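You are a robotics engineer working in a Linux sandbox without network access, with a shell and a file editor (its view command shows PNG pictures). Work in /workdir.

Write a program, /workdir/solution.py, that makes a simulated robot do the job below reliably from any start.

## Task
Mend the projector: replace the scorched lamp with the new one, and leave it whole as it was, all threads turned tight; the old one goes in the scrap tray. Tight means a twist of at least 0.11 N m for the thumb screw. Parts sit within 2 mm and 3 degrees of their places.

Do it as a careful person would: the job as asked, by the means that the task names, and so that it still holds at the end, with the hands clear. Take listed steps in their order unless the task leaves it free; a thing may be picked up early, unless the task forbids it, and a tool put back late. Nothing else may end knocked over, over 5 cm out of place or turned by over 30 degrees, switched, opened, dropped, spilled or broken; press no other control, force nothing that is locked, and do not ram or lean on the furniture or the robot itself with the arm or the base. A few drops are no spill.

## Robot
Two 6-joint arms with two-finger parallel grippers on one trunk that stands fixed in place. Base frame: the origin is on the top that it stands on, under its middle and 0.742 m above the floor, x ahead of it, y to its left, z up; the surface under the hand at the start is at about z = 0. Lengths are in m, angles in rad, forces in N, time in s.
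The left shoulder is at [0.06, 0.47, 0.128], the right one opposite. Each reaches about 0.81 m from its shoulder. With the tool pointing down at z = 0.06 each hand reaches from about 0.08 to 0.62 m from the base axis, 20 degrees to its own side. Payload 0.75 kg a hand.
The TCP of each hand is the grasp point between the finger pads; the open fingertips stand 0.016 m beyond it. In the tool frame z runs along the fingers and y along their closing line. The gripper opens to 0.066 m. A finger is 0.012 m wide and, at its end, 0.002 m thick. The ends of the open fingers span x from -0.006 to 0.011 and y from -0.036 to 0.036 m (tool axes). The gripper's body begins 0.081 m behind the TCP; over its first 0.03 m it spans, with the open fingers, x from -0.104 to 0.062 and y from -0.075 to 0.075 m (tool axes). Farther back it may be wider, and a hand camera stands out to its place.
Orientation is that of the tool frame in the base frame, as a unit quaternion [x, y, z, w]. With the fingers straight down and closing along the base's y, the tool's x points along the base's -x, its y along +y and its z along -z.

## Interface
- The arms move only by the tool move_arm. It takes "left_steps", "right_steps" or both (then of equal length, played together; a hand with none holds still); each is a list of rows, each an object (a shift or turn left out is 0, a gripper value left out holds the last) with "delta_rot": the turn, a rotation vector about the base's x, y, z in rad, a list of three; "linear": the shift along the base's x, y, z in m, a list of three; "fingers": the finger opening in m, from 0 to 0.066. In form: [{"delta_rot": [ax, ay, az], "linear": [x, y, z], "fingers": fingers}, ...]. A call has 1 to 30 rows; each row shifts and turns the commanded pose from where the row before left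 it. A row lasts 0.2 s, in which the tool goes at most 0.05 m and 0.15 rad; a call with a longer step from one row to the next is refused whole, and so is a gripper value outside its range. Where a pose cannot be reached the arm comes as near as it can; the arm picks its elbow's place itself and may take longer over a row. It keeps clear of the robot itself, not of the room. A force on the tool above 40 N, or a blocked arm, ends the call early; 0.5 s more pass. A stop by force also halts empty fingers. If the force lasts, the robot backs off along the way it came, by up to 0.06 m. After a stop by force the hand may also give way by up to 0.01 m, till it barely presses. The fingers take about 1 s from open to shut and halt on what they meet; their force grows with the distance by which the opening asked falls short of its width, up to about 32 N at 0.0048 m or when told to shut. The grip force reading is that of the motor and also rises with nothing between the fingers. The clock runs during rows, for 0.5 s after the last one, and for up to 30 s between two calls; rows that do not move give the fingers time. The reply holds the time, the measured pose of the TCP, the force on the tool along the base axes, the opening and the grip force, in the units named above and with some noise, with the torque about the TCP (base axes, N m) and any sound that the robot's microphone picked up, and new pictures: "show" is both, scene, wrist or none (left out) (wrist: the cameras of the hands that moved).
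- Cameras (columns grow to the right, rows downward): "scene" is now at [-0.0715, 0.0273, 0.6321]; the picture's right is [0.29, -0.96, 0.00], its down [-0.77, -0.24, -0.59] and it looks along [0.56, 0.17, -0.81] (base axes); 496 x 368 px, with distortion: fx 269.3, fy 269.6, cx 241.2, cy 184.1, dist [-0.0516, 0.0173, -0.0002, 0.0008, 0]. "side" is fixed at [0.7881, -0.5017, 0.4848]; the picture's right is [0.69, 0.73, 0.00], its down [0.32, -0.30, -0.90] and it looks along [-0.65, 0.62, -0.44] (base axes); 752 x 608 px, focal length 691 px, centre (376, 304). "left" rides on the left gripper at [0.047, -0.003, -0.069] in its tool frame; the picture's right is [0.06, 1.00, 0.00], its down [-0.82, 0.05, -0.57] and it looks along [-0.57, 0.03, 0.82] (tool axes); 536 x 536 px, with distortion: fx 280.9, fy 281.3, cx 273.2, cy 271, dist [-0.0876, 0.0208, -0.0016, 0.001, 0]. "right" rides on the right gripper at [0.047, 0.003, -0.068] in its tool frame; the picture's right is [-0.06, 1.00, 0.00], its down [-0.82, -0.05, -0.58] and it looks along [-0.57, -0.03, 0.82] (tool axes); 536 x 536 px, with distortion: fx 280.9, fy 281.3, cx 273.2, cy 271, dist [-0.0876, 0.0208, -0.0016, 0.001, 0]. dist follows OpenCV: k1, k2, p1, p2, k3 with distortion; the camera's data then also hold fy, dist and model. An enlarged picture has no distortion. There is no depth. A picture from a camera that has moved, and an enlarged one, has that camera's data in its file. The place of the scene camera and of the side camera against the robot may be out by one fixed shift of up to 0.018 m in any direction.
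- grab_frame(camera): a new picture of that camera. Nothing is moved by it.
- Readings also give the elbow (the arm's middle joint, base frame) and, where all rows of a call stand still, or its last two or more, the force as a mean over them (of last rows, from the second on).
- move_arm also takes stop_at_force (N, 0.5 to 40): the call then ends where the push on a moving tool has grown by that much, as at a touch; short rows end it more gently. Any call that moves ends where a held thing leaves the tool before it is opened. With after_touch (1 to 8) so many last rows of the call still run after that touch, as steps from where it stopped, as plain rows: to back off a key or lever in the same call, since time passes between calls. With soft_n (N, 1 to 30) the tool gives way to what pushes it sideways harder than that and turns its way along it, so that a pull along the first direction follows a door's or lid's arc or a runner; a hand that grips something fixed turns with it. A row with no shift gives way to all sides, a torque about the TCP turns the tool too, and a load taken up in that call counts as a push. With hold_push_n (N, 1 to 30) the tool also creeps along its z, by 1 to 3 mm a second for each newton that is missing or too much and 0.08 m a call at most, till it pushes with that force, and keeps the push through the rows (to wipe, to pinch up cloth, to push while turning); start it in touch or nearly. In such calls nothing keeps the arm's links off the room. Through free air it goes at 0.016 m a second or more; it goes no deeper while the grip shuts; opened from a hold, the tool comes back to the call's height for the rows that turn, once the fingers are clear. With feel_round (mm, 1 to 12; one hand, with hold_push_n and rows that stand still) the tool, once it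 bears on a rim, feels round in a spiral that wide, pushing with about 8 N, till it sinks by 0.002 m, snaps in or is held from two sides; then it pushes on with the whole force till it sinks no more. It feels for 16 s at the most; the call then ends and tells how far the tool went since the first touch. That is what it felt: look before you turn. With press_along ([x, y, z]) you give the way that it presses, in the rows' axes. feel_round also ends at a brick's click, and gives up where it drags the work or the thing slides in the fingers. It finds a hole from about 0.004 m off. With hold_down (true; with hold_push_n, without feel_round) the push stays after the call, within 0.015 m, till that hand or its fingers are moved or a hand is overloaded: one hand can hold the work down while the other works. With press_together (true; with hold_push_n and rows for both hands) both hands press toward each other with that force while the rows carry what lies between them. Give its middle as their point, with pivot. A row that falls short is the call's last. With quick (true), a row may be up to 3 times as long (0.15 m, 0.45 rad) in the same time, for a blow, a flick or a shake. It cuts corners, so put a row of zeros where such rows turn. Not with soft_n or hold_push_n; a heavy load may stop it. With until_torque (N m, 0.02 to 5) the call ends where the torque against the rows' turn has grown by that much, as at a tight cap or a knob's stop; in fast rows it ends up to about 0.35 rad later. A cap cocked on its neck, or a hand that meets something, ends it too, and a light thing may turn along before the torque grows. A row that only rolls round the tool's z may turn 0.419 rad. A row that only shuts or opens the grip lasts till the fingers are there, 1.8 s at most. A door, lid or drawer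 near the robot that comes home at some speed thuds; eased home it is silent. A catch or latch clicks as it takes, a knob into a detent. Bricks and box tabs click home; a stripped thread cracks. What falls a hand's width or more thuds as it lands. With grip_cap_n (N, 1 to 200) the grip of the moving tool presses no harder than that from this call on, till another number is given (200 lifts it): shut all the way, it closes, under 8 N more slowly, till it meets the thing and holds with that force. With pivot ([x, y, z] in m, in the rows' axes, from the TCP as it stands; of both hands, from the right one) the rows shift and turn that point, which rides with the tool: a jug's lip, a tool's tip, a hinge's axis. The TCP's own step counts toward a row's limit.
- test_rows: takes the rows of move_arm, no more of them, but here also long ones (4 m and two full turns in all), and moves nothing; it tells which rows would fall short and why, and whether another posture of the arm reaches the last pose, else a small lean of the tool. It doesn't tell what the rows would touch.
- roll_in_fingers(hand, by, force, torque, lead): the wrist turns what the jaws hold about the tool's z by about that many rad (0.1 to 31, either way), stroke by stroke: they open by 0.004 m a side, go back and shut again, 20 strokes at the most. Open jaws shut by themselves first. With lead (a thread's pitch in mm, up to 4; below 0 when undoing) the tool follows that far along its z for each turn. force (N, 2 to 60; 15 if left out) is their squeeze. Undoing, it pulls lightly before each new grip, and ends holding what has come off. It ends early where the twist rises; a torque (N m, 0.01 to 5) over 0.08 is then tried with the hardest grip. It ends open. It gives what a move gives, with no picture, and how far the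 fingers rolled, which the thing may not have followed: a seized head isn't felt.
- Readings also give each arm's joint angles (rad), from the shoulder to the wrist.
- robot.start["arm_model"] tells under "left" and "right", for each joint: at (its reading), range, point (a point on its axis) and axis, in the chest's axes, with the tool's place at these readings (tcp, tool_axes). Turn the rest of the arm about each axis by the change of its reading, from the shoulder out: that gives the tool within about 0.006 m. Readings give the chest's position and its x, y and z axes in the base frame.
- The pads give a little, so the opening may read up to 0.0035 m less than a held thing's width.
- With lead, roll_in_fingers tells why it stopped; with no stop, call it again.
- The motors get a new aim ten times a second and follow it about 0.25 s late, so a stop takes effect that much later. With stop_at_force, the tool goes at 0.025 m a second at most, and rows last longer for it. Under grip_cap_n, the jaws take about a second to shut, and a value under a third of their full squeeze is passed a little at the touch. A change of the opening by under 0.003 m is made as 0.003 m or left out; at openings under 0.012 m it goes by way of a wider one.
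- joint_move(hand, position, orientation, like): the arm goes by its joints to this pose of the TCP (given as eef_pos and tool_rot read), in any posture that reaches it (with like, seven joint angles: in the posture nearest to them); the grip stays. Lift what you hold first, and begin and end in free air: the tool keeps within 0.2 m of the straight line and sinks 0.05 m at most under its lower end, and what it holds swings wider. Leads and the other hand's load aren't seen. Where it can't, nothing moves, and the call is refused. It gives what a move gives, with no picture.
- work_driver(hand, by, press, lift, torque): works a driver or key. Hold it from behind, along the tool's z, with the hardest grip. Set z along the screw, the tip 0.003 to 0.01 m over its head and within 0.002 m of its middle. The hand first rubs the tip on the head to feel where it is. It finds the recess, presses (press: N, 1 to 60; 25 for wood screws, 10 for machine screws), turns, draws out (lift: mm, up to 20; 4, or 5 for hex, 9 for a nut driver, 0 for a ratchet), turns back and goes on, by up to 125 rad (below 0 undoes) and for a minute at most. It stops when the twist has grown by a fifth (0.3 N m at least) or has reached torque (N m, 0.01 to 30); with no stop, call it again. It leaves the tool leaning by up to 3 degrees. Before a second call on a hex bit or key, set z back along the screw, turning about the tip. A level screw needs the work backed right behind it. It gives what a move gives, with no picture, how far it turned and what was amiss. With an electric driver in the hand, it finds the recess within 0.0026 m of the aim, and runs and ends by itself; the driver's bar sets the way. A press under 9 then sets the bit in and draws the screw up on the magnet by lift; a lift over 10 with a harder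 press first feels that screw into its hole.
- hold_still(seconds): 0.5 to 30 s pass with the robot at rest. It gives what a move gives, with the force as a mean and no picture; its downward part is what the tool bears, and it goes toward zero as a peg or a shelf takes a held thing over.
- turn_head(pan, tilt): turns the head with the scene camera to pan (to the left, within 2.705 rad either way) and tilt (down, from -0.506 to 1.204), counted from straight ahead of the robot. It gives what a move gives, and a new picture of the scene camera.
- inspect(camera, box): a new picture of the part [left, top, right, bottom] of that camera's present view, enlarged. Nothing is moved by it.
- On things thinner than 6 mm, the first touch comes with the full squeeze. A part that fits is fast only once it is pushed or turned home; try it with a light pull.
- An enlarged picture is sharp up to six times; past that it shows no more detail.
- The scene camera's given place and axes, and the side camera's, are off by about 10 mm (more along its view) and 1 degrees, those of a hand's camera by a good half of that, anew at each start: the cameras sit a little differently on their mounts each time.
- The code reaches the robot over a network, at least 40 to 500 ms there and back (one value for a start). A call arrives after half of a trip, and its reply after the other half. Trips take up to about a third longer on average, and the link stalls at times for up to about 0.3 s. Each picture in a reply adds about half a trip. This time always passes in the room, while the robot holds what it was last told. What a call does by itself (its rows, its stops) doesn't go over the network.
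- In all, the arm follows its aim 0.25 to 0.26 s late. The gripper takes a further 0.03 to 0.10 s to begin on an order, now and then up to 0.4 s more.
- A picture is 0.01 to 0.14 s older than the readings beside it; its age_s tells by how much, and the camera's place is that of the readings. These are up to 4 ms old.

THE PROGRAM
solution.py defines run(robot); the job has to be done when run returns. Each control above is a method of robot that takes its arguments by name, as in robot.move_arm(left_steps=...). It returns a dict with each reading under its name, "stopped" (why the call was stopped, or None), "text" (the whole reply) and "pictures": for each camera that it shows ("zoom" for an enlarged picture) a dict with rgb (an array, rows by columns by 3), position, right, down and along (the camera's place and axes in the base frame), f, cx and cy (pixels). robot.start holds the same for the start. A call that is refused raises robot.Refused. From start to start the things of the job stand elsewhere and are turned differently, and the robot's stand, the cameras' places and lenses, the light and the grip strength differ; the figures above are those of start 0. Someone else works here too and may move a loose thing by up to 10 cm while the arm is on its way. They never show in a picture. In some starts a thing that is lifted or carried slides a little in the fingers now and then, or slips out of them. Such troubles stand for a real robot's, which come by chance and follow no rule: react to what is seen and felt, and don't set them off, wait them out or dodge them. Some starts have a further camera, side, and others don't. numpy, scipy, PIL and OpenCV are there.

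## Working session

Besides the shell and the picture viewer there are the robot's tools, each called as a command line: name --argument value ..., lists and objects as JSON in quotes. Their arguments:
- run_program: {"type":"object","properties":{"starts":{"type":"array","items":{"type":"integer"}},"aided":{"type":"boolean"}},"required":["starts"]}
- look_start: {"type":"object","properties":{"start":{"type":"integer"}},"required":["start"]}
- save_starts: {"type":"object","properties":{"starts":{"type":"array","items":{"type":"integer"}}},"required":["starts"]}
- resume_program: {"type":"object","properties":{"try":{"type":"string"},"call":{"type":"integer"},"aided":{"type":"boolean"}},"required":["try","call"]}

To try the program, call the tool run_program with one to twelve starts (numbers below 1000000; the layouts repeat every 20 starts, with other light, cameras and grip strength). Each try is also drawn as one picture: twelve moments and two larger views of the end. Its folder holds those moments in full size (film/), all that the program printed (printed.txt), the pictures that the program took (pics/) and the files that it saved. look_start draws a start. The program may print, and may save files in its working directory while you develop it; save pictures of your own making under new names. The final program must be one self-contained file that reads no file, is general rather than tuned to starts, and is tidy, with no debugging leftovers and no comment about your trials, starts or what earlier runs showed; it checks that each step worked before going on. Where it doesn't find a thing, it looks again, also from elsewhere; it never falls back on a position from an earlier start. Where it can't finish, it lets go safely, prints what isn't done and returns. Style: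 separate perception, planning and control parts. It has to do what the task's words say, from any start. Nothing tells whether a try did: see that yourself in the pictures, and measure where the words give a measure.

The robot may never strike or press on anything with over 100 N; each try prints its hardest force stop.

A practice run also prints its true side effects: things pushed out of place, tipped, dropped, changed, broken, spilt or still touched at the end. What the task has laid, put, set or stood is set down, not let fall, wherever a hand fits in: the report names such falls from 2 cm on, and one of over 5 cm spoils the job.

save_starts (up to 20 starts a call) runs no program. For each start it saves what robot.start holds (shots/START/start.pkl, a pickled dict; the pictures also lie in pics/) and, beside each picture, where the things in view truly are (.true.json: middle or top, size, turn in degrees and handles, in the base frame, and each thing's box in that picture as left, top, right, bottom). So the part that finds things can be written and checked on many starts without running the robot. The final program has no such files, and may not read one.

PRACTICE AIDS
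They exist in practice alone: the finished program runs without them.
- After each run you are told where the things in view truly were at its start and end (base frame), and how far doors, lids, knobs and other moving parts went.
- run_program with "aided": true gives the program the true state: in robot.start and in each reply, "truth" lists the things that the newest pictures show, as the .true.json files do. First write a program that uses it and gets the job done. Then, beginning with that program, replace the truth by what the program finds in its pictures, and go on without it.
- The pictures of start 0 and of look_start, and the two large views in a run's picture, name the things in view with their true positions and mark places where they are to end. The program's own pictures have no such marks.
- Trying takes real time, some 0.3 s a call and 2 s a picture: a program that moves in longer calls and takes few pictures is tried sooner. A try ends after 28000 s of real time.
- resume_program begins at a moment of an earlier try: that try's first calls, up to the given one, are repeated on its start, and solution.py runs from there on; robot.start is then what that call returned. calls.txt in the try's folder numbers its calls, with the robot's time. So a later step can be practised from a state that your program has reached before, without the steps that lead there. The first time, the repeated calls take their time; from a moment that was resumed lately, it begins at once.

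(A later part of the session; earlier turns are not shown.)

```bash
cd /workdir && python3 - <<'E'
import cv2,glob,numpy as np
fs=sorted(glob.glob('runs/028_start21/free_*.jpg'))[:18]
ims=[cv2.resize(cv2.imread(f)[160:330,195:365],None,fx=1.5,fy=1.5) for f in fs]
cv2.imwrite('v/a.png',np.vstack([np.hstack(ims[i:i+6]) for i in(0,6,12)]))
E
head -22 runs/028_start21/printed.txt | cut -c1-200
```

```text
   0     0   mount l 0.85 [ 1.6 -5.2 -10.1][ 0.6 0.2 -0.3]
   0     0   mount r 0.84 [-2.7 -2.7 6.4][0.4 0.8 0.1]
   0     0 STEP 0 find the projector
   1     5   travel l [0.3 0.5 0.2] miss [3.1 2.3 9.2] 5s sag [  4.   3.  11.  -1. -22.   6.]
   2     9   travel r [ 0.3 -0.5  0.2] miss [3.1 2.3 8.5] 5s sag [  5.  -7.  11.  -6. -21.   7.]
   3    10   detect projector True [188.3 12.5 107. ][ 0. -0.  0.3] 0.5s
   4    17   travel l [0.2 0.  0.2] miss [ 3.6  8.  12.8] 6s sag [  1. -18.  18.  -1. -20.   2.]
   5    17   mount l 0.86 [ 0. -0.2 0.1][-0.1 -0. -0.1]
   5    17   spot l projector True 0.93/311 d [ -2.5 -13.3 -4.4][ 2.8 -4.7 0.5] dq [-2.  -0.6  0.3  5.1 -1.1 -1.5] 
   5    17 STEP 3 undo the right screw
   6    23   travel l [0.3 0.5 0.2] miss [3.2 0.6 4. ] 6s sag [  3.  -6.   9.  -1. -20.   2.]
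   8    30   travel r [ 0.2 -0.   0.2] miss [1.2 3.2 7.3] 6s sag [  2.  -9.   2.  -4. -15.  -2.]
   9    30   spot r projector True 0.96/346 d [-6.1 15.1 1.4][ 1.2 0.4 -2.3] dq [ 0.3  0.3 -0.1 -0.5  0.8 -1.8] 
   9    30   spot r cover True 1.00/378 d [-0.1 -0.1 -1. ][-0.1 -0.6 0.1] dq [ 0.3  0.3 -0.1 -0.5  0.8 -1.8] local [-0.1 -0.1 -1. ][-0.1 -0.6 0.1]
   9    30   spot screw -1 1.00/24 [-0.1 -0. -0.3][-0. -0.1 0. ]
  10    34   travel r [ 0.2 -0.1  0.2] miss [0.4 0.4 7.5] 3s sag [  1. -10.   5.  -6. -19.   5.]
  12    36   spot r projector True 0.97/114 d [-2.5 -0.2 0.2][ 0.4 -0.5 0.6] dq [ 0.2  0.4 -0.2 -0.2  1.1 -1.6] 
  12    36   screw -1 20.32
  19    45 [-0.4  0.  50.4] back [ 2.7 -2.2 50.7] grip(5) [-0.2  0.6 26.1] | op 20.4 [-0.2 -0.6 26.3] [0.4 0.6] | op 20.4 [ 0.1  0.2 26.9] [0.5 0.5]
  22    50   screw -1 21.24
  27    58 [-0.2 -2.3 26.8] back [ 1.1 -0.6 27.4] grip(3) [-0.1 -0.6 27.4] | op 20.4 [ 0.1 -0.2 27.5] [0.3 0.9] | op 20.4 [-0.2 -0.6 27.7] [0.4 0.7]
  30    62   screw -1 22.04
```

View /workdir/v/a.png

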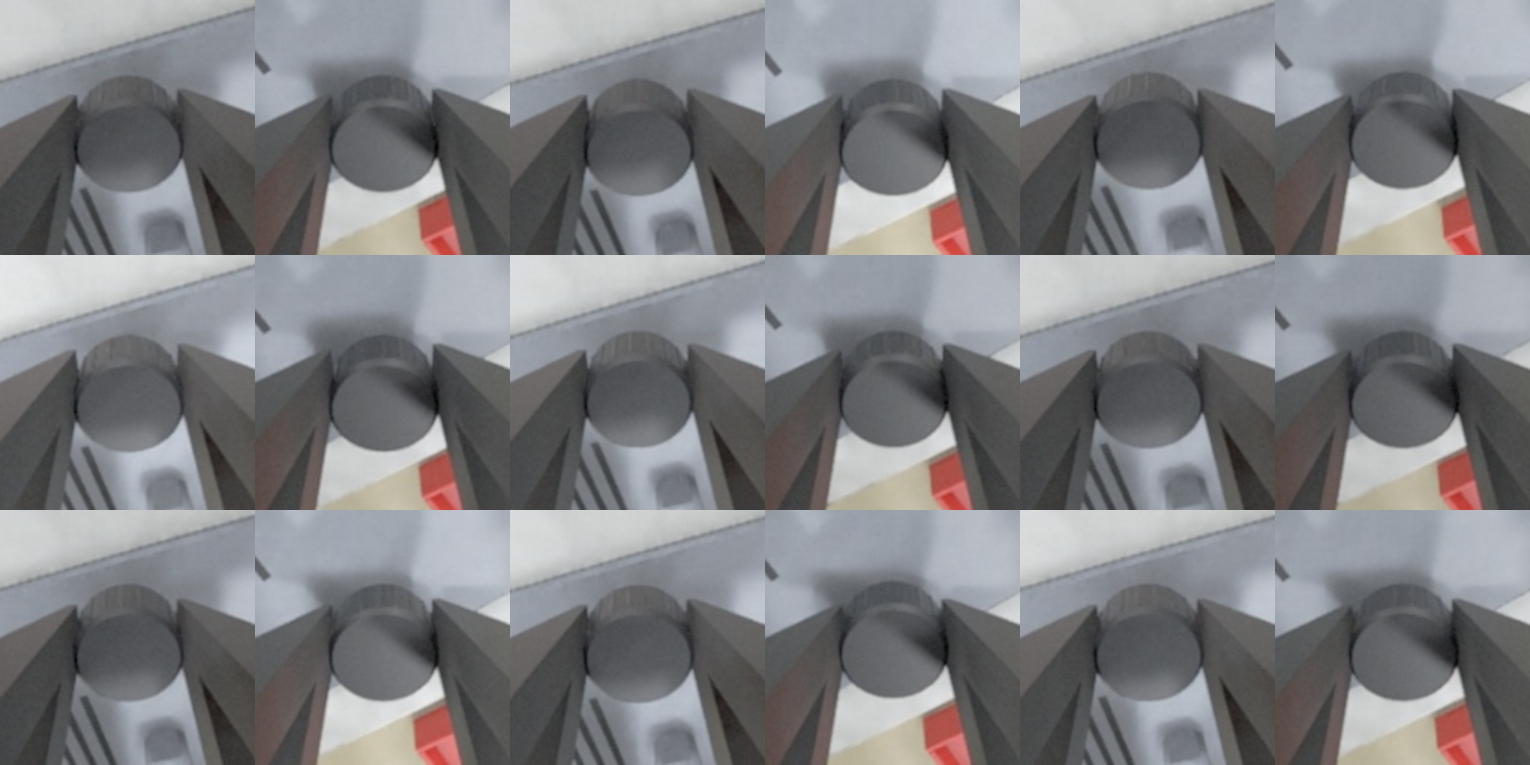

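```bash
cd /workdir && wc -l src/*.py && cat src/g_job.py
```

```text
   76 src/a_head.py
  325 src/b_fit.py
  110 src/c_shapes.py
  172 src/d_find.py
  323 src/e_plan.py
  255 src/f_arm.py
  625 src/g_job.py
 1886 total


# ----------------------------------------------------------------------------------------------
# The workplace: where things are, kept up to date by looking
# ----------------------------------------------------------------------------------------------

class Thing:
    """A rigid thing. Its pose is kept against its base: an arm, another thing, or None for the table."""

    def __init__(self, name, shape, points=None, blocks=None):
        self.name, self.shape, self.points = name, shape, points
        self.blocks = (blocks or shape).bare()
        self.base = self.local = None
        self.set_down = False                     # whether a hand has laid it where it is
        self.seen_by = self.seen_from = None      # the arm whose camera saw it last, and that arm's joints then

    @property
    def known(self):
        return self.local is not None and (not isinstance(self.base, Thing) or self.base.known)

    @property
    def pose(self):
        return self.local if self.base is None else self.base.pose @ self.local

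    def put(self, where, base=None):
        self.base, self.local = base, where if base is None else inv(base.pose) @ where
        self.seen_by = None

    def slack(self, arm):
        """How far it may seem to have shifted and turned since it was last seen, if nothing has moved it."""
        if self.base is arm:
            return np.repeat([0.002, 0.02], 3)
        if self.seen_by is not arm:
            return FLAT
        swing = min(np.linalg.norm(arm.joints - self.seen_from), 2.0)
        return np.repeat([0.001 + 0.012 * swing, 0.005 + 0.02 * swing], 3)


class Workplace:
    """The robot's parts and the job's things."""

    def __init__(self, robot):
        self.left, self.right = self.arms = Arm(robot, "left"), Arm(robot, "right")
        self.head = Head(robot)
        self.stand = stand([arm.kinematics.shoulder for arm in self.arms])
        self.projector = Thing("projector", PROJECTOR_CLOSE_UP, blocks=CASE_BLOCKS)
        self.tray = Thing("tray", TRAY, blocks=TRAY_WALLS)
        self.cover = Thing("cover", COVER, COVER_POINTS)
        self.new_lamp = Thing("new lamp", NEW_LAMP, LAMP_POINTS)
        self.old_lamp = Thing("old lamp", OLD_LAMP, LAMP_POINTS)
        self.screws = {side: Thing(f"{name} screw", SCREW) for side, name in ((1, "left"), (-1, "right"))}
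        for side, screw in self.screws.items():
            screw.base, screw.local = self.cover, hanging(side)
        self.cover.base, self.cover.local = self.projector, np.eye(4)
        self.old_lamp.base, self.old_lamp.local = self.projector, shift(z=LAMP_HOME)
        self.things = [self.projector, self.tray, self.cover, self.new_lamp, self.old_lamp, *self.screws.values()]

    def blocks(self, *left_out):
        """What may hide a thing from a camera."""
        return Shape(*[thing.blocks.placed(thing.pose) for thing in self.things if thing.known and thing not in left_out])

    def view_of(self, arm, picture, thing):
        """A hand's view of a thing; the rim of the hand's load is masked too, since it could pass for an edge."""
        lies_on = [self.projector] if thing is self.cover and thing.pose[2, 3] > TOP / 2 else []
        hiding = self.blocks(thing, *lies_on)
        if arm.load not in (None, thing, thing.base):
            hiding = Shape(hiding, arm.load.blocks.bare(0.002).placed(arm.load.pose))
        return arm.view(picture, hiding)

    def obstacles(self, arm, *left_out):
        """What an arm has to keep clear of."""
        carried = [thing for thing in self.things if arm.load is not None and arm.load in (thing, thing.base)]
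        around = surroundings(self.projector.pose) if self.projector.known else Shape()
        others = [other.links() for other in self.arms if other is not arm]
        return Shape(TABLE, self.stand, around, self.blocks(self.projector, *carried, *left_out), *others)

    def on_projector(self, thing):
        """A thing's pose in the projector's frame."""
        return inv(self.projector.pose) @ thing.pose

    def lies_at(self, thing, place, distance, angle):
        """Whether a thing is about at a pose in the projector's frame."""
        miss = gap(place, self.on_projector(thing))
        return np.linalg.norm(miss[:3]) < distance and np.linalg.norm(miss[3:]) < angle

    def rest(self, arm):
        """Take an empty hand out of the way."""
        goal = shift(0.33, arm.kinematics.shoulder[1], 0.25) @ turn(Y * np.pi)
        if arm.load is None and np.any(arm.miss(goal) > 0.1):
            arm.travel(goal, self.obstacles(arm))

    def detect(self, thing, view, closer):
        """Search a whole view for a thing; tells whether it is there."""
        if thing is self.projector:
            where = find_projector(view)
        elif thing is self.tray:
            where = find_tray(view)
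        elif thing is self.cover:
            where = find_cover(view, closer, self.projector.pose, thing.pose)
        else:
            where = find_lamp(view, closer, self.projector.pose, thing.shape)
        if where is not None:
            self.lay(thing, where)
        return where is not None

    def lay(self, thing, where):
        """Note that a loose thing lies at a pose."""
        on_top = thing is not self.projector and over_case(self.projector.pose, where[:3, 3]) and where[2, 3] > TOP / 2
        thing.put(where, self.projector if on_top else None)

    def survey(self, thing):
        """Find a thing with the head's camera."""
        for arm in self.arms:
            self.rest(arm)
        masked = [thing] + [other for other in self.things if thing in (other.base, getattr(other.base, "base", None))]
        robot = Shape(self.stand, *[arm.links() for arm in self.arms])
        if not any(self.detect(thing, view, self.head.zoom) for view in self.head.views(Shape(robot, self.blocks(*masked)))):
            raise Trouble(f"the {thing.name} is nowhere to be seen")

    def spot(self, arm, picture, thing, reach=0.015):
        """Fit a thing in a hand's picture near its known place; tells whether it is there."""
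        fit = track(self.view_of(arm, picture, thing), thing.shape, thing.pose, reach, thing.slack(arm))
        if not fit.good(0.45):
            return False
        if thing is self.projector:
            thing.put(arm.learn(fit.pose, levelled(thing.pose, TOP), (0.0015, 0.008, 0.008, 0.02)))
        elif thing.base is None:
            height = lamp_height(upward_axis(fit.pose)) if thing.points is LAMP_POINTS else 0.0
            thing.put(arm.learn(fit.pose, levelled(fit.pose, height), (0.003, 0.015, 0.015, 1.0)))
        else:
            thing.put(fit.pose, thing.base)
        thing.seen_by, thing.seen_from = arm, arm.joints
        return True

    def glance(self, arm, *things, reach=0.015):
        """Look at things with a hand's camera, and at the projector if one of them is on it.

        Gives the picture and the things that were not made out.
        """
        picture = arm.picture()
        if self.projector not in things and any(thing.base is self.projector for thing in things):
            self.spot(arm, picture, self.projector, reach)
        return picture, [thing for thing in things if not self.spot(arm, picture, thing, reach)]

    def sight(self, arm, *things, reach=0.015):
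        """Look at things that have to be near their known places."""
        picture, missing = self.glance(arm, *things, reach=reach)
        if missing:
            raise Trouble(f"the {missing[0].name} is not where it should be")
        return picture

    def visit(self, arm, thing):
        """Bring an empty hand over a thing and look at it; search for it if it is not at its last place."""
        for attempt in range(4):
            if not thing.known or attempt == 2:
                self.survey(thing)
            if thing.base is None:
                self.lay(thing, thing.pose)
            top = thing.pose[:3, 3] * [1, 1, 0] + Z * max(thing.pose[2, 3] + 0.02, 0.07 + 0.05 * (thing.base is not None))
            lookout = arm.planner.lookout(top, arm.opening, self.obstacles(arm))
            if lookout is None:
                raise Trouble(f"the {arm.name} hand cannot get over the {thing.name}")
            arm.travel(lookout, self.obstacles(arm))
            picture = arm.picture()
            arm.calibrate(picture)
            if thing.base is self.projector and not self.spot(arm, picture, self.projector, 0.04):
                self.survey(self.projector)
            elif self.spot(arm, picture, thing, 0.04):
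                return picture
            elif not self.detect(thing, arm.view(picture, self.blocks(thing, *self.screws.values())), lambda view, *_: view):
                self.survey(thing)
        raise Trouble(f"the {thing.name} cannot be made out")

    def spot_screw(self, arm, picture, side):
        """Fit a screw in its hole of the cover, however it rests there."""
        screw = self.screws[side]
        fit = search([self.view_of(arm, picture, screw)], SCREW, screw_rests(self.cover.pose, side),
                     [0.0015, 0.0015, 0.003, 0.05, 0.05, 0.001], 0, keep=5)
        if not fit.good(0.4, 8):
            raise Trouble(f"the {screw.name} is not in the cover")
        screw.put(fit.pose, self.cover)
        return screw

    def screw_height(self, arm, side):
        """Look at a screw that stands in its insert; gives the height of its top over the projector's."""
        screw, picture = self.screws[side], self.sight(arm, self.projector)
        insert = self.projector.pose @ shift(0, side * SCREW_Y)
        fit = search([self.view_of(arm, picture, screw)], SCREW, [insert @ shift(z=z) for z in (-0.002, 0.0005, 0.003)],
                     [0.0003, 0.0003, 0.004, 0.01, 0.01, 0.001], 0)
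        if not fit.good(0.5, 12):
            raise Trouble(f"the {screw.name} does not stand in its insert")
        screw.put(fit.pose, self.cover)
        return (inv(insert) @ fit.pose)[2, 3] + SCREW_NECK


# ----------------------------------------------------------------------------------------------
# Control: picking things up and setting them down
# ----------------------------------------------------------------------------------------------

class Handling(Workplace):
    """The moves that all steps share."""

    def choose(self, arm):
        """Make room for an arm to work."""
        self.rest(self.right if arm is self.left else self.left)
        return arm

    def nearer_arm(self, thing):
        return self.choose(min(self.arms, key=lambda arm: np.linalg.norm(arm.kinematics.shoulder - thing.pose[:3, 3])))

    def pick(self, arm, thing, grasp):
        """Come in on a thing step by step, looking, and grip it."""
        planned = thing.pose
        arm.open(grasp.opening)
        arm.travel(planned @ grasp.pose @ shift(z=-0.045), self.obstacles(arm))
        for back, within in ((0.035, arm.ROUGH), (0.02, arm.ROUGH), (0.0, arm.FINE)):
            self.sight(arm, thing, reach=0.02)
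            if np.linalg.norm(gap(planned, thing.pose) * [1, 1, 1, 0.07, 0.07, 0.07]) > 0.022:
                raise Trouble(f"the {thing.name} has been moved")
            arm.settle(thing.pose @ grasp.pose @ shift(z=-back), within)
        arm.close(grasp.width)
        thing.put(thing.pose, arm)
        arm.load, thing.set_down = thing, False

    def release(self, arm):
        """Let the load go where it rests, and draw the hand back."""
        thing = arm.load
        arm.ease()
        arm.open(min(0.066, arm.opening + 0.017))
        self.lay(thing, thing.pose)
        thing.set_down = True
        arm.move(arm.pose @ shift(z=-0.04))

    def carry(self, arm, place):
        """Bring the load to a pose."""
        arm.travel(place @ inv(arm.load.local), self.obstacles(arm))

    def set_down(self, arm, place):
        """Lower the load from just over a place till it rests there, and let go."""
        arm.settle(shift(z=0.012) @ place @ inv(arm.load.local), arm.ROUGH)
        if not arm.touch_down(place @ inv(arm.load.local)):
            raise Trouble(f"the {arm.load.name} finds nothing to rest on")
        self.release(arm)

    def aim(self, arm, place, points, within, tries=6):
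        """Steer the load by eye till some of its points are sideways as near to a place on the projector as asked.

        Gives the miss that is left.
        """
        load = arm.load
        for attempt in range(tries + 1):
            self.sight(arm, load, self.projector)
            off = apply(self.on_projector(load), points) - apply(place, points)
            miss = np.hypot(off[:, 0], off[:, 1]).max()
            if attempt == tries or (miss < within * (1 + 0.1 * attempt) and np.abs(off[:, 2]).max() < 0.003):
                return miss
            goal = self.projector.pose @ place @ inv(load.local)
            if attempt % 2:
                arm.move(shift(z=0.005) @ goal)
            arm.move(goal, 0.004)

    def tab_grasp(self, arm):
        grasp = bay_grasp(arm.planner, self.projector.pose, (0, 0, 0.013), 0.075, arm.side, 16)
        if grasp is None:
            raise Trouble(f"the {arm.name} hand does not reach the bay")
        return grasp

    def lamp_planner(self, arm, lamp):
        return LampPlanner(arm.planner, self.obstacles(arm, lamp), self.tab_grasp(arm))


# ----------------------------------------------------------------------------------------------
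# The job
# ----------------------------------------------------------------------------------------------

class Job(Handling):
    """The steps of the repair. Each one looks first, so that it can be begun again after a mishap."""

    PARKING = shift(CASE[0] * MM, CASE[3] * MM, LIP) @ turn(-Z * np.pi / 4) @ shift(0.037)
    HEAD_WIDTH = 0.0215
    TIGHT = 0.2        # the twist to reach, well over the 0.11 N m asked for, since its reading is rough

    def steps(self):
        return [("find the projector", self.find_projector),
                ("stand the new lamp up", self.stand_new_lamp),
                ("undo the left screw", lambda: self.undo_screw(1)),
                ("undo the right screw", lambda: self.undo_screw(-1)),
                ("take the cover off", self.open_bay),
                ("put the old lamp in the tray", self.scrap_old_lamp),
                ("put the new lamp in", self.fit_new_lamp),
                ("put the cover back", self.close_bay),
                ("tighten the left screw", lambda: self.tighten_screw(1)),
                ("tighten the right screw", lambda: self.tighten_screw(-1)),
                ("take the hands clear", self.clear_hands)]

    def find_projector(self):
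        self.survey(self.projector)
        from_afar = self.projector.pose
        self.visit(self.left, self.projector)
        error = gap(from_afar, self.projector.pose)[:3]
        if np.linalg.norm(error) < 0.045:
            self.head.error = pose(at=error)

    def clear_hands(self):
        for arm in self.arms:
            self.rest(arm)

    # The screws

    def screw_arm(self, side):
        """The arm nearer to a screw, with its hand open over it."""
        arm = self.nearer_arm(self.screws[side])
        arm.open(0.036)
        self.straighten_screw(arm, side, self.visit(arm, self.cover))
        arm.travel(self.over_screw(arm, side, 0.05), self.obstacles(arm))
        return arm

    def over_screw(self, arm, side, height):
        """The hand's pose upright over a screw's insert, turned as it is now."""
        return self.projector.pose @ shift(0, side * SCREW_Y, height) @ pose(levelled(self.on_projector(arm), 0)[:3, :3])

    def wind_back(self, arm, side, sense):
        """Turn the open hand back for a stroke in that sense; gives the screw's height."""
        if not arm.roll(-sense * arm.room_to_roll(-sense), until_torque=0.15):
            raise Trouble("a finger catches beside the screw")
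        return self.screw_height(arm, side)

    def grip_screw(self, arm, side, height, squeeze):
        if self.on_projector(arm)[2, 3] > height + 0.015:
            arm.settle(self.over_screw(arm, side, height + 0.022), arm.ROUGH)
            self.sight(arm, self.projector)
        arm.settle(self.over_screw(arm, side, height + 0.005), (1 * MM, 1.5 * MM, 0.02))
        arm.centre()
        arm.close(self.HEAD_WIDTH, squeeze)

    def leave_screw(self, arm):
        arm.ease()
        arm.open(0.036)
        arm.move(arm.pose @ shift(z=-0.03))

    def undo_screw(self, side):
        """Turn a screw out till it rises no more; it stays in the cover."""
        arm = self.screw_arm(side)
        heights, squeeze = [], 20
        for _ in range(16):
            heights.append(self.wind_back(arm, side, -1))
            stalled = len(heights) > 2 and heights[-1] - heights[-3] < 0.6 * MM
            if stalled and heights[-1] > 0.024:
                return self.leave_screw(arm)
            squeeze = 200 if stalled else squeeze
            self.grip_screw(arm, side, heights[-1], squeeze)
            arm.roll(-arm.room_to_roll(-1))
            arm.open(0.036)
        raise Trouble("the screw does not come loose")

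    def tighten_screw(self, side):
        """Run a screw in till its head bears, then pull it tight in small turns."""
        arm = self.screw_arm(side)
        bears = False
        for _ in range(16):
            height = self.wind_back(arm, side, 1)
            self.grip_screw(arm, side, height, 25 if bears else 15)
            if bears and height < SCREW_HOME + 0.0015:
                for _ in range(30):
                    arm.roll(0.05)
                    if arm.twist > self.TIGHT:
                        arm.roll(-0.03)
                        return self.leave_screw(arm)
            else:
                arm.push(-2 * Z)
            bears = not arm.roll(arm.room_to_roll(1), until_torque=0.12)
            arm.centre()
            arm.open(0.036)
        raise Trouble("the screw does not get tight")

    def straighten_screw(self, arm, side, picture):
        """Right a screw if it has tipped in its hole, by closing the fingers round the hole; gives a new picture."""
        for _ in range(4):
            axis = self.spot_screw(arm, picture, side).local[:3, 2]
            if angle_between(axis, Z) < 0.25:
                return picture
            grasps = [Grasp((0, side * SCREW_Y, 0.018), sense * axis * [1, 1, 0], -Z, self.HEAD_WIDTH, 0.052)
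                      for sense in (1, -1)]
            grasps = [g for g in grasps if arm.kinematics.posture(self.cover.pose @ g.pose) is not None]
            if not grasps:
                break
            grasp = min(grasps, key=lambda g: arm.miss(self.cover.pose @ g.pose)[2])
            arm.open(grasp.opening)
            arm.travel(self.cover.pose @ grasp.pose @ shift(z=-0.035), self.obstacles(arm))
            for back, within in ((0.022, arm.ROUGH), (0.0, arm.FINE)):
                self.sight(arm, self.cover)
                arm.settle(self.cover.pose @ grasp.pose @ shift(z=-back), within)
            arm.open(self.HEAD_WIDTH + 0.003)
            self.leave_screw(arm)
            picture = self.visit(arm, self.cover)
        raise Trouble(f"the {self.screws[side].name} does not get upright")

    # The cover

    def pick_cover(self, arm):
        grasp = bay_grasp(arm.planner, self.projector.pose, (0, 0.011, 0.014), 0.03, arm.side, 8)
        if grasp is None:
            raise Trouble(f"the {arm.name} hand does not reach the cover")
        self.pick(arm, self.cover, grasp)

    def lift_cover(self, arm):
        """Lift the held cover till its screws hang clear of the projector."""
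        arm.move(shift(z=max(0.0, 0.022 - self.on_projector(self.cover)[2, 3])) @ arm.pose, 0.005)
        for side, screw in self.screws.items():
            screw.local = hanging(side)

    def park_cover(self, arm):
        """Lay the held cover across the projector's corner, where its screws hang free and so stay upright."""
        self.lift_cover(arm)
        self.carry(arm, shift(z=0.02) @ self.projector.pose @ self.PARKING)
        self.glance(arm, self.cover, self.projector)
        self.set_down(arm, self.projector.pose @ self.PARKING)

    def open_bay(self):
        """See to it that the cover is parked; gives the last picture of it."""
        arm = self.choose(self.left)
        for _ in range(3):
            picture = self.visit(arm, self.cover)
            if self.lies_at(self.cover, self.PARKING, 0.008, 0.15):
                return picture
            self.pick_cover(arm)
            self.park_cover(arm)
        raise Trouble("the cover does not stay where it is put")

    def screws_sink(self, arm):
        """Whether both screws still hang right down in the held cover."""
        picture = self.sight(arm, self.cover)
        tops = [apply(self.spot_screw(arm, picture, side).local, SCREW_NECK * Z) for side in self.screws]
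        for side, screw in self.screws.items():
            screw.local = hanging(side)
        return all(top[2] < SCREW_HOME + 0.0025 and np.hypot(top[0], abs(top[1]) - SCREW_Y) < 0.005 for top in tops)

    def close_bay(self):
        """Thread the cover's hanging screws into their inserts, trying gently first, and seat it."""
        arm, cover = self.choose(self.left), self.cover
        picture = self.visit(arm, cover)
        if self.lies_at(cover, np.eye(4), 0.003, 0.04):
            return
        if not self.lies_at(cover, self.PARKING, 0.008, 0.15):
            picture = self.open_bay()
        for side in self.screws:
            picture = self.straighten_screw(arm, side, picture)
        self.pick_cover(arm)
        self.lift_cover(arm)
        self.carry(arm, shift(z=0.022) @ self.projector.pose)
        for _ in range(6):
            if self.aim(arm, shift(z=SCREW_HANG + 0.003), SCREW_TIPS, 0.0009) < 0.0018:
                arm.move(self.projector.pose @ shift(z=SCREW_HANG - 0.0035) @ inv(cover.local), 0.002)
                if self.screws_sink(arm):
                    break
            arm.move(shift(z=0.01) @ arm.pose, 0.003)
        else:
            raise Trouble("the screws do not find their inserts")
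        arm.move(self.projector.pose @ shift(z=-0.003) @ inv(cover.local), 0.002, touching=True)
        self.release(arm)
        self.visit(arm, cover)
        if not self.lies_at(cover, np.eye(4), 0.003, 0.04):
            raise Trouble("the cover does not sit in its place")

    # The lamps

    def in_bay(self, lamp):
        return self.lies_at(lamp, shift(z=LAMP_HOME + 0.025), 0.035, 0.1) and np.hypot(*self.on_projector(lamp)[:2, 3]) < 0.006

    def scrap_old_lamp(self):
        arm, lamp = self.choose(self.right), self.old_lamp
        self.survey(self.tray)
        self.visit(arm, lamp)
        if self.in_bay(lamp):
            self.pick(arm, lamp, self.tab_grasp(arm))
            seated = arm.pose
            for force in range(4, 40, 4):
                arm.push(force * Z)
                if arm.pose[2, 3] > seated[2, 3] + 0.003:
                    break
            arm.move(shift(z=0.067 - self.on_projector(lamp)[2, 3]) @ arm.pose, 0.005)
        else:
            grasps = self.lamp_planner(arm, lamp).picks(lamp.pose)
            if self.in_tray(lamp) and (lamp.set_down or not grasps):
                return
            if not grasps:
                raise Trouble("the old lamp cannot be gripped where it lies")
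            self.pick(arm, lamp, grasps[0])
        self.lay_in_tray(arm)
        self.sight(arm, lamp)
        if not self.in_tray(lamp):
            raise Trouble("the old lamp is not in the tray")

    def in_tray(self, lamp):
        return np.all(np.abs(apply(inv(self.tray.pose) @ lamp.pose, LAMP_BOX.mean(0))) < [0.05, 0.065, 0.06])

    def lay_in_tray(self, arm):
        lamp = self.old_lamp
        for _ in range(3):
            spot = self.tray.pose[:3, 3] + TRAY_FLOOR * Z
            place = self.lamp_planner(arm, lamp).put_away(lamp.pose, lamp.local, arm.opening + 0.017, [spot])
            if place is None:
                raise Trouble("the hand has no room in the tray")
            self.carry(arm, shift(z=0.045) @ place)
            _, missing = self.glance(arm, lamp, self.tray, reach=0.03)
            if self.tray in missing:
                self.survey(self.tray)
            offset = self.tray.pose[:3, 3] + TRAY_FLOOR * Z - spot
            if self.tray not in missing and np.linalg.norm(offset) < 0.04:
                return self.set_down(arm, pose(at=offset) @ place)
        raise Trouble("the tray cannot be made out")

    def lay_on_table(self, arm):
        lamp = arm.load
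        planner = self.lamp_planner(arm, lamp)
        place = planner.put_away(lamp.pose, lamp.local, arm.opening + 0.017, planner.spots)
        if place is None:
            raise Trouble(f"there is no room for the {lamp.name}")
        self.carry(arm, shift(z=0.02) @ place)
        self.glance(arm, lamp)
        self.set_down(arm, place)

    def stand_new_lamp(self):
        """Get the new lamp upright, turned so that its tab can be taken for the bay."""
        arm, lamp = self.choose(self.left), self.new_lamp
        for _ in range(5):
            self.visit(arm, lamp)
            planner = self.lamp_planner(arm, lamp)
            if self.in_bay(lamp) or planner.ready(lamp.pose):
                return
            move = planner.next_move(lamp.pose)
            if move is None:
                raise Trouble("the new lamp cannot be gripped where it lies")
            grasp, place = move
            self.pick(arm, lamp, grasp)
            self.carry(arm, shift(z=0.02) @ place)
            self.glance(arm, lamp)
            self.set_down(arm, place)
        raise Trouble("the new lamp does not stand")

    def enter_bay(self, arm):
        """Lower the held lamp's foot into the bay."""
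        lamp, height = arm.load, lamp_height(Z)
        self.carry(arm, self.projector.pose @ shift(z=height + 0.016))
        for _ in range(4):
            self.aim(arm, shift(z=height + 0.005), LAMP_POINTS[LAMP_POINTS[:, 2] == -height], 0.001)
            goal = self.projector.pose @ shift(z=height - 0.01) @ inv(lamp.local)
            arm.move(goal, 0.004)
            if arm.miss(goal)[1] < 0.005:
                return
            arm.move(shift(z=0.012) @ arm.pose)
        raise Trouble("the new lamp catches at the bay's rim")

    def fit_new_lamp(self):
        arm, lamp = self.choose(self.left), self.new_lamp
        self.stand_new_lamp()
        self.pick(arm, lamp, self.tab_grasp(arm))
        if not self.in_bay(lamp):
            self.enter_bay(arm)
        for height in (0.015, LAMP_HOME + 0.005):
            if self.on_projector(lamp)[2, 3] > height:
                self.glance(arm, lamp, self.projector)
                goal = self.projector.pose @ shift(z=height) @ inv(lamp.local)
                arm.move(goal, 0.004)
                if arm.miss(goal)[1] > 0.005:
                    raise Trouble("the new lamp catches in the bay")
        arm.heard = ""
        for force in range(4, 40, 4):
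            if not arm.push(-force * Z) or "snap" in arm.heard:
                break
        snapped = "snap" in arm.heard
        self.release(arm)
        self.sight(arm, lamp)
        if not self.lies_at(lamp, shift(z=LAMP_HOME), 0.004 if snapped else 0.0015, 0.06):
            raise Trouble("the new lamp has not gone home")

    # Mishaps

    def recover(self):
        """Put down what the hands hold, open them and lift them."""
        for arm in self.arms:
            arm.ease()
            if arm.load is self.cover:
                self.park_cover(arm)
            elif arm.load is self.old_lamp:
                self.lay_in_tray(arm)
            elif arm.load is self.new_lamp:
                self.lay_on_table(arm)
            elif arm.pose[2, 3] < 0.2:
                arm.open(min(0.066, max(arm.opening + 0.008, 0.028)))
                arm.move(arm.pose @ shift(z=-0.035))

    def let_go(self):
        """Lower any load till it rests, and take the hands clear."""
        for arm in self.arms:
            if arm.load is not None:
                if not arm.touch_down(arm.pose, arm.pose[2, 3]):
                    raise Trouble(f"the {arm.load.name} finds nothing to rest on")
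                self.release(arm)
        self.clear_hands()


def attempt(job, refused, name, step, tries=5):
    """Do a step, recovering and beginning it again after mishaps; tells whether it got done."""
    for k in range(tries):
        try:
            if k:
                job.recover()
            step()
            return True
        except (Trouble, refused) as trouble:
            print(f"{name}: {trouble}")
    return False


def run(robot):
    job = Job(robot)
    steps = job.steps()
    for k, (name, step) in enumerate(steps):
        if not attempt(job, robot.Refused, name, step):
            if not attempt(job, robot.Refused, "put things down", job.recover, 1) or not attempt(job, robot.Refused, "clear", job.clear_hands, 1):
                attempt(job, robot.Refused, "let go", job.let_go, 1)
            print("Not done:", "; ".join(name for name, _ in steps[k:]))
            return
    print("The projector is mended.")
```

```bash
cd /workdir && cat src/f_arm.py
```

```text
# ----------------------------------------------------------------------------------------------
# Control: the arms and the head
# ----------------------------------------------------------------------------------------------

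class Trouble(Exception):
    """A step did not work."""


class Arm:
    """One soft arm with its hand and camera. Poses given and returned are true ones, as far as known."""

    STICKING = np.array([2.5, 11, 7, 3, 4, 4]) * 1e-3         # how far each joint trails its command
    STIFFNESS = np.array([150, 345, 365, 60, 120, 10.0])      # N m per rad
    ROUGH, FINE = (1.5 * MM, 2.5 * MM, 0.03), (0.6 * MM, 1.5 * MM, 0.012)     # misses sideways, in height, in turn

    def __init__(self, robot, name):
        self.robot, self.name = robot, name
        self.kinematics = Kinematics(robot.start["arm_model"][name], np.array(robot.start["chest position"]))
        self.planner = Planner(self.kinematics)
        self.side = np.sign(self.kinematics.shoulder[1])
        self.load = None
        self.heard = ""
        self.take(robot.start)
        self.aimed = levelled(self.read, self.read[2, 3])     # the commanded pose; the hands start pointing down
        self.sag = self.lead                                  # the part of the lead that only bears the arm's weight
        reach = self.kinematics.forward(self.joints)[1][:3]
        self.doubt = np.linalg.inv(np.eye(6) / 0.05 ** 2 + reach.T @ reach / 0.007 ** 2)     # covariance of the offsets
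        self.learnt_at = np.full(6, np.inf)
        picture = Picture(robot.start["pictures"][name])
        self.mount = self.nominal_mount = inv(self.read) @ picture.reported
        self.mount_share = 0.0
        self.calibrate(picture)

    def take(self, reply):
        """Keep the readings of a reply."""
        name = self.name
        self.read = pose(Rotation.from_quat(reply[name + "_tool_rot"]).as_matrix(), reply[name + "_eef_pos"])
        rounded = np.array(reply[name + "_joint angles"])[self.kinematics.used]
        exact = self.kinematics.solve(self.read, rounded)
        self.read_joints = rounded if exact is None else exact
        self.opening = reply[name + "_grip_width"]
        self.twist = -np.array(reply[name + "_torque"]) @ self.read[:3, 2]
        self.heard += reply["text"]

    @property
    def joints(self):
        return self.read_joints + self.kinematics.offsets

    @property
    def pose(self):
        return self.kinematics.chain(self.joints)[0]

    @property
    def lead(self):
        """The commanded joint angles less the read ones."""
        commanded = self.kinematics.solve(self.aimed, self.read_joints)
        return np.zeros(6) if commanded is None else commanded - self.read_joints

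    @property
    def trail(self):
        """The part of the lead that works against friction or presses on something."""
        return self.lead - self.sag

    @trail.setter
    def trail(self, trail):
        self.sag = self.lead - trail

    def links(self):
        """Blocks round the upper arm, the forearm and the hand."""
        points = self.kinematics.chain(self.joints)[2]
        palm = Shape(box(-104, 62, -45, 45, -150, -81), box(-45, 45, -75, 75, -120, -81), box(-15, 15, -45, 45, -81, 16))
        return Shape(post(points[1], points[2], 0.04), post(points[2], points[4], 0.035),
                     post(points[4], points[5], 0.04), palm.placed(self.pose))

    def picture(self):
        return Picture(self.robot.grab_frame(camera=self.name)["pictures"][self.name])

    def view(self, picture, obstacles):
        return View(picture, self.pose @ self.mount, Shape(obstacles, gripper_blocks(self.opening).placed(self.pose)))

    def calibrate(self, picture):
        """Measure how the camera sits on the empty hand, if the fingers show better than before."""
        mount, fit = hand_camera_mount(picture, self.nominal_mount, self.opening)
        if fit.share > self.mount_share:
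            self.mount, self.mount_share = mount, fit.share

    def learn(self, seen, rest, noise):
        """Refine the joints' offsets by a thing that is seen at one pose and must be at another.

        noise tells how well its height and its turns about x, y and z are known. Gives its pose as seen after that.
        """
        ahead, miss = inv(self.pose) @ seen, gap(seen, rest)[2:]
        _, axes, points = self.kinematics.chain(self.joints)
        slopes = np.c_[np.cross(axes, seen[:3, 3] - points), axes].T[2:]
        weight = np.linalg.inv(slopes @ self.doubt @ slopes.T + np.diag(np.square(noise)))
        if np.abs(self.read_joints - self.learnt_at)[:5].max() > 0.1 and miss @ weight @ miss < 36:
            gain = self.doubt @ slopes.T @ weight
            self.kinematics.offsets = self.kinematics.offsets + gain @ miss
            self.doubt = self.doubt - gain @ slopes @ self.doubt + np.eye(6) * 0.002 ** 2
            self.learnt_at = self.read_joints
        return self.pose @ ahead

    def send(self, rows, **options):
        """Play rows; tells whether they all ran."""
        for k in range(0, len(rows), 30):
            reply = self.robot.move_arm(**{self.name + "_steps": rows[k:k + 30]}, **options)
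            self.take(reply)
            ran = not reply["stopped"] and "out of reach" not in reply["text"]
            for row in rows[k:k + 30]:
                self.aimed = moved(self.aimed, np.r_[row.get("linear", [0, 0, 0]), row.get("delta_rot", [0, 0, 0])])
            if not ran:
                self.aimed = self.read
            if self.load is not None and ("left the tool" in reply["text"] or self.opening < 0.004):
                lost = self.let_load_be()
                raise Trouble(f"the {lost.name} slipped from the fingers")
            if not ran:
                return False
        return True

    def let_load_be(self):
        thing, self.load = self.load, None
        thing.put(thing.pose)
        return thing

    def command(self, aims):
        """Lead the command through joint angles; tells whether nothing stopped it."""
        tools = [self.aimed] + [self.kinematics.chain(joints - self.kinematics.offsets + self.sag)[0] for joints in aims]
        rows = []
        for before, after in zip(tools, tools[1:]):
            way = gap(before, after)
            count = int(max(np.linalg.norm(way[:3]) / 0.045, np.linalg.norm(way[3:]) / 0.14)) + 1
            rows += [{"linear": (way[:3] / count).tolist(), "delta_rot": (way[3:] / count).tolist()}] * count
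        return self.send(rows + [{}])

    def slack(self):
        """The part of the trail that the joints' friction explains."""
        return np.clip(self.trail, -self.STICKING, self.STICKING)

    def follow(self, path, touching=False):
        """Go along a path of poses, with each joint's command ahead of it by its sticking.

        When touching, a shortfall is kept in mind as pressure; else it is taken for friction.
        """
        track = self.planner.follows(self.joints, path)
        if track is None:
            raise Trouble(f"the {self.name} arm cannot reach {np.round(path[-1][:3, 3], 2)}")
        rest, trail, aims = track[0], self.slack(), []
        for joints in track[1:]:
            going = np.abs(joints - rest) > 0.0012
            trail = np.where(going, np.sign(joints - rest) * self.STICKING, trail)
            rest = np.where(going, joints, rest)
            aims.append(joints + trail)
        if not self.command(aims):
            raise Trouble(f"the {self.name} arm was stopped on its way")
        if not touching:
            self.trail = np.where((self.joints - track[0]) * np.sign(trail) > 0.0015, trail, self.slack())

    def move(self, target, step=0.012, touching=False):
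        self.follow(straight(self.pose, target, step, 0.1), touching)

    def travel(self, goal, obstacles):
        """Go to a pose round the obstacles."""
        load = None if self.load is None else apply(self.load.local, self.load.points)
        path = self.planner.route(self.joints, self.pose, goal, self.opening, obstacles, load)
        if path is None:
            raise Trouble(f"the {self.name} arm has no free way to {np.round(goal[:3, 3], 2)}")
        self.follow(path)

    def miss(self, target, focus=(0, 0, 0)):
        """How far a point of the tool is from its target sideways and in height, and the tool in turn."""
        miss = gap(self.pose @ pose(at=focus), target @ pose(at=focus))
        return np.array([np.hypot(*miss[:2]), abs(miss[2]), np.linalg.norm(miss[3:])])

    def settle(self, target, within, focus=(0, 0, 0)):
        """Go to a pose in free air till the miss is within bounds."""
        for _ in range(7):
            if np.all(self.miss(target, focus) < within):
                return
            self.move(target)
        if np.any(self.miss(target, focus) > 3 * np.array(within)):
            raise Trouble(f"the {self.name} hand does not get to its place")

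    def push(self, force):
        """Bear on what the hand holds with about this force; tells whether nothing stopped it."""
        joints = self.joints
        lead = self.kinematics.forward(joints)[1][:3].T @ force / self.STIFFNESS
        lead += np.clip(8 * lead, -self.STICKING, self.STICKING)
        return self.command([joints + self.trail + (lead - self.trail) * part for part in (0.5, 1)])

    def ease(self):
        """Take the pressure off."""
        if np.abs(self.trail - self.slack()).max() > 0.002:
            self.command([self.joints + self.slack()])

    def centre(self):
        """Bring the command to where the arm is, so that it has no reason to creep."""
        self.command([self.joints])

    def touch_down(self, expected, beyond=0.016):
        """Lower the load to about a pose and on till it rests; tells whether it does."""
        for depth in np.arange(0.002, beyond, 0.003):
            target = shift(z=-depth) @ expected
            self.move(target, 0.005, touching=True)
            if self.pose[2, 3] - target[2, 3] > 0.003:
                self.ease()
                return True
        self.ease()
        return False

    def roll(self, angle, **options):
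        """Turn the wrist's last joint alone; tells whether nothing stopped it."""
        count = int(abs(angle) / 0.41) + 1
        return self.send([{"delta_rot": (self.aimed[:3, 2] * angle / count).tolist()}] * count, **options)

    def room_to_roll(self, sense):
        """How far the wrist can still turn about the tool's z in that sense."""
        return 2.85 - sense * self.kinematics.roll_sense * self.read_joints[5]

    def open(self, opening):
        if self.load is not None:
            self.let_load_be()
        if abs(self.opening - opening) > 0.003:
            self.send([{"fingers": opening}])

    def close(self, width, squeeze=200):
        """Shut the fingers on something of that width."""
        self.send([{"fingers": 0.0}], grip_cap_n=squeeze)
        if not -0.0045 < self.opening - width < 0.003:
            raise Trouble(f"the {self.name} hand holds {self.opening / MM:.0f} mm instead of {width / MM:.0f} mm")


class Head:
    """The head with the scene camera."""

    GLANCES = [(0.15, 1.1), (0.8, 1.15), (-0.6, 1.15), (0.3, 0.8)]

    def __init__(self, robot):
        self.robot = robot
        self.error = np.eye(4)        # takes the camera's reported pose to its true one

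    def views(self, obstacles):
        for pan, tilt in self.GLANCES:
            picture = Picture(self.robot.turn_head(pan=pan, tilt=tilt)["pictures"]["scene"])
            yield View(picture, self.error @ picture.reported, obstacles)

    def zoom(self, view, point, radius):
        """An enlarged view round a point of the present one."""
        size = np.array([view.picture.width, view.picture.height])
        half = radius * view.picture.focal[0] / np.linalg.norm(point - view.camera[:3, 3]) * size / size[1]
        middle = np.clip(view.pixels(point), half, size - half)
        reply = self.robot.inspect(camera="scene", box=np.r_[middle - half, middle + half].astype(int).tolist())
        picture = Picture(reply["pictures"]["zoom"])
        return View(picture, self.error @ picture.reported, view.obstacles)
```

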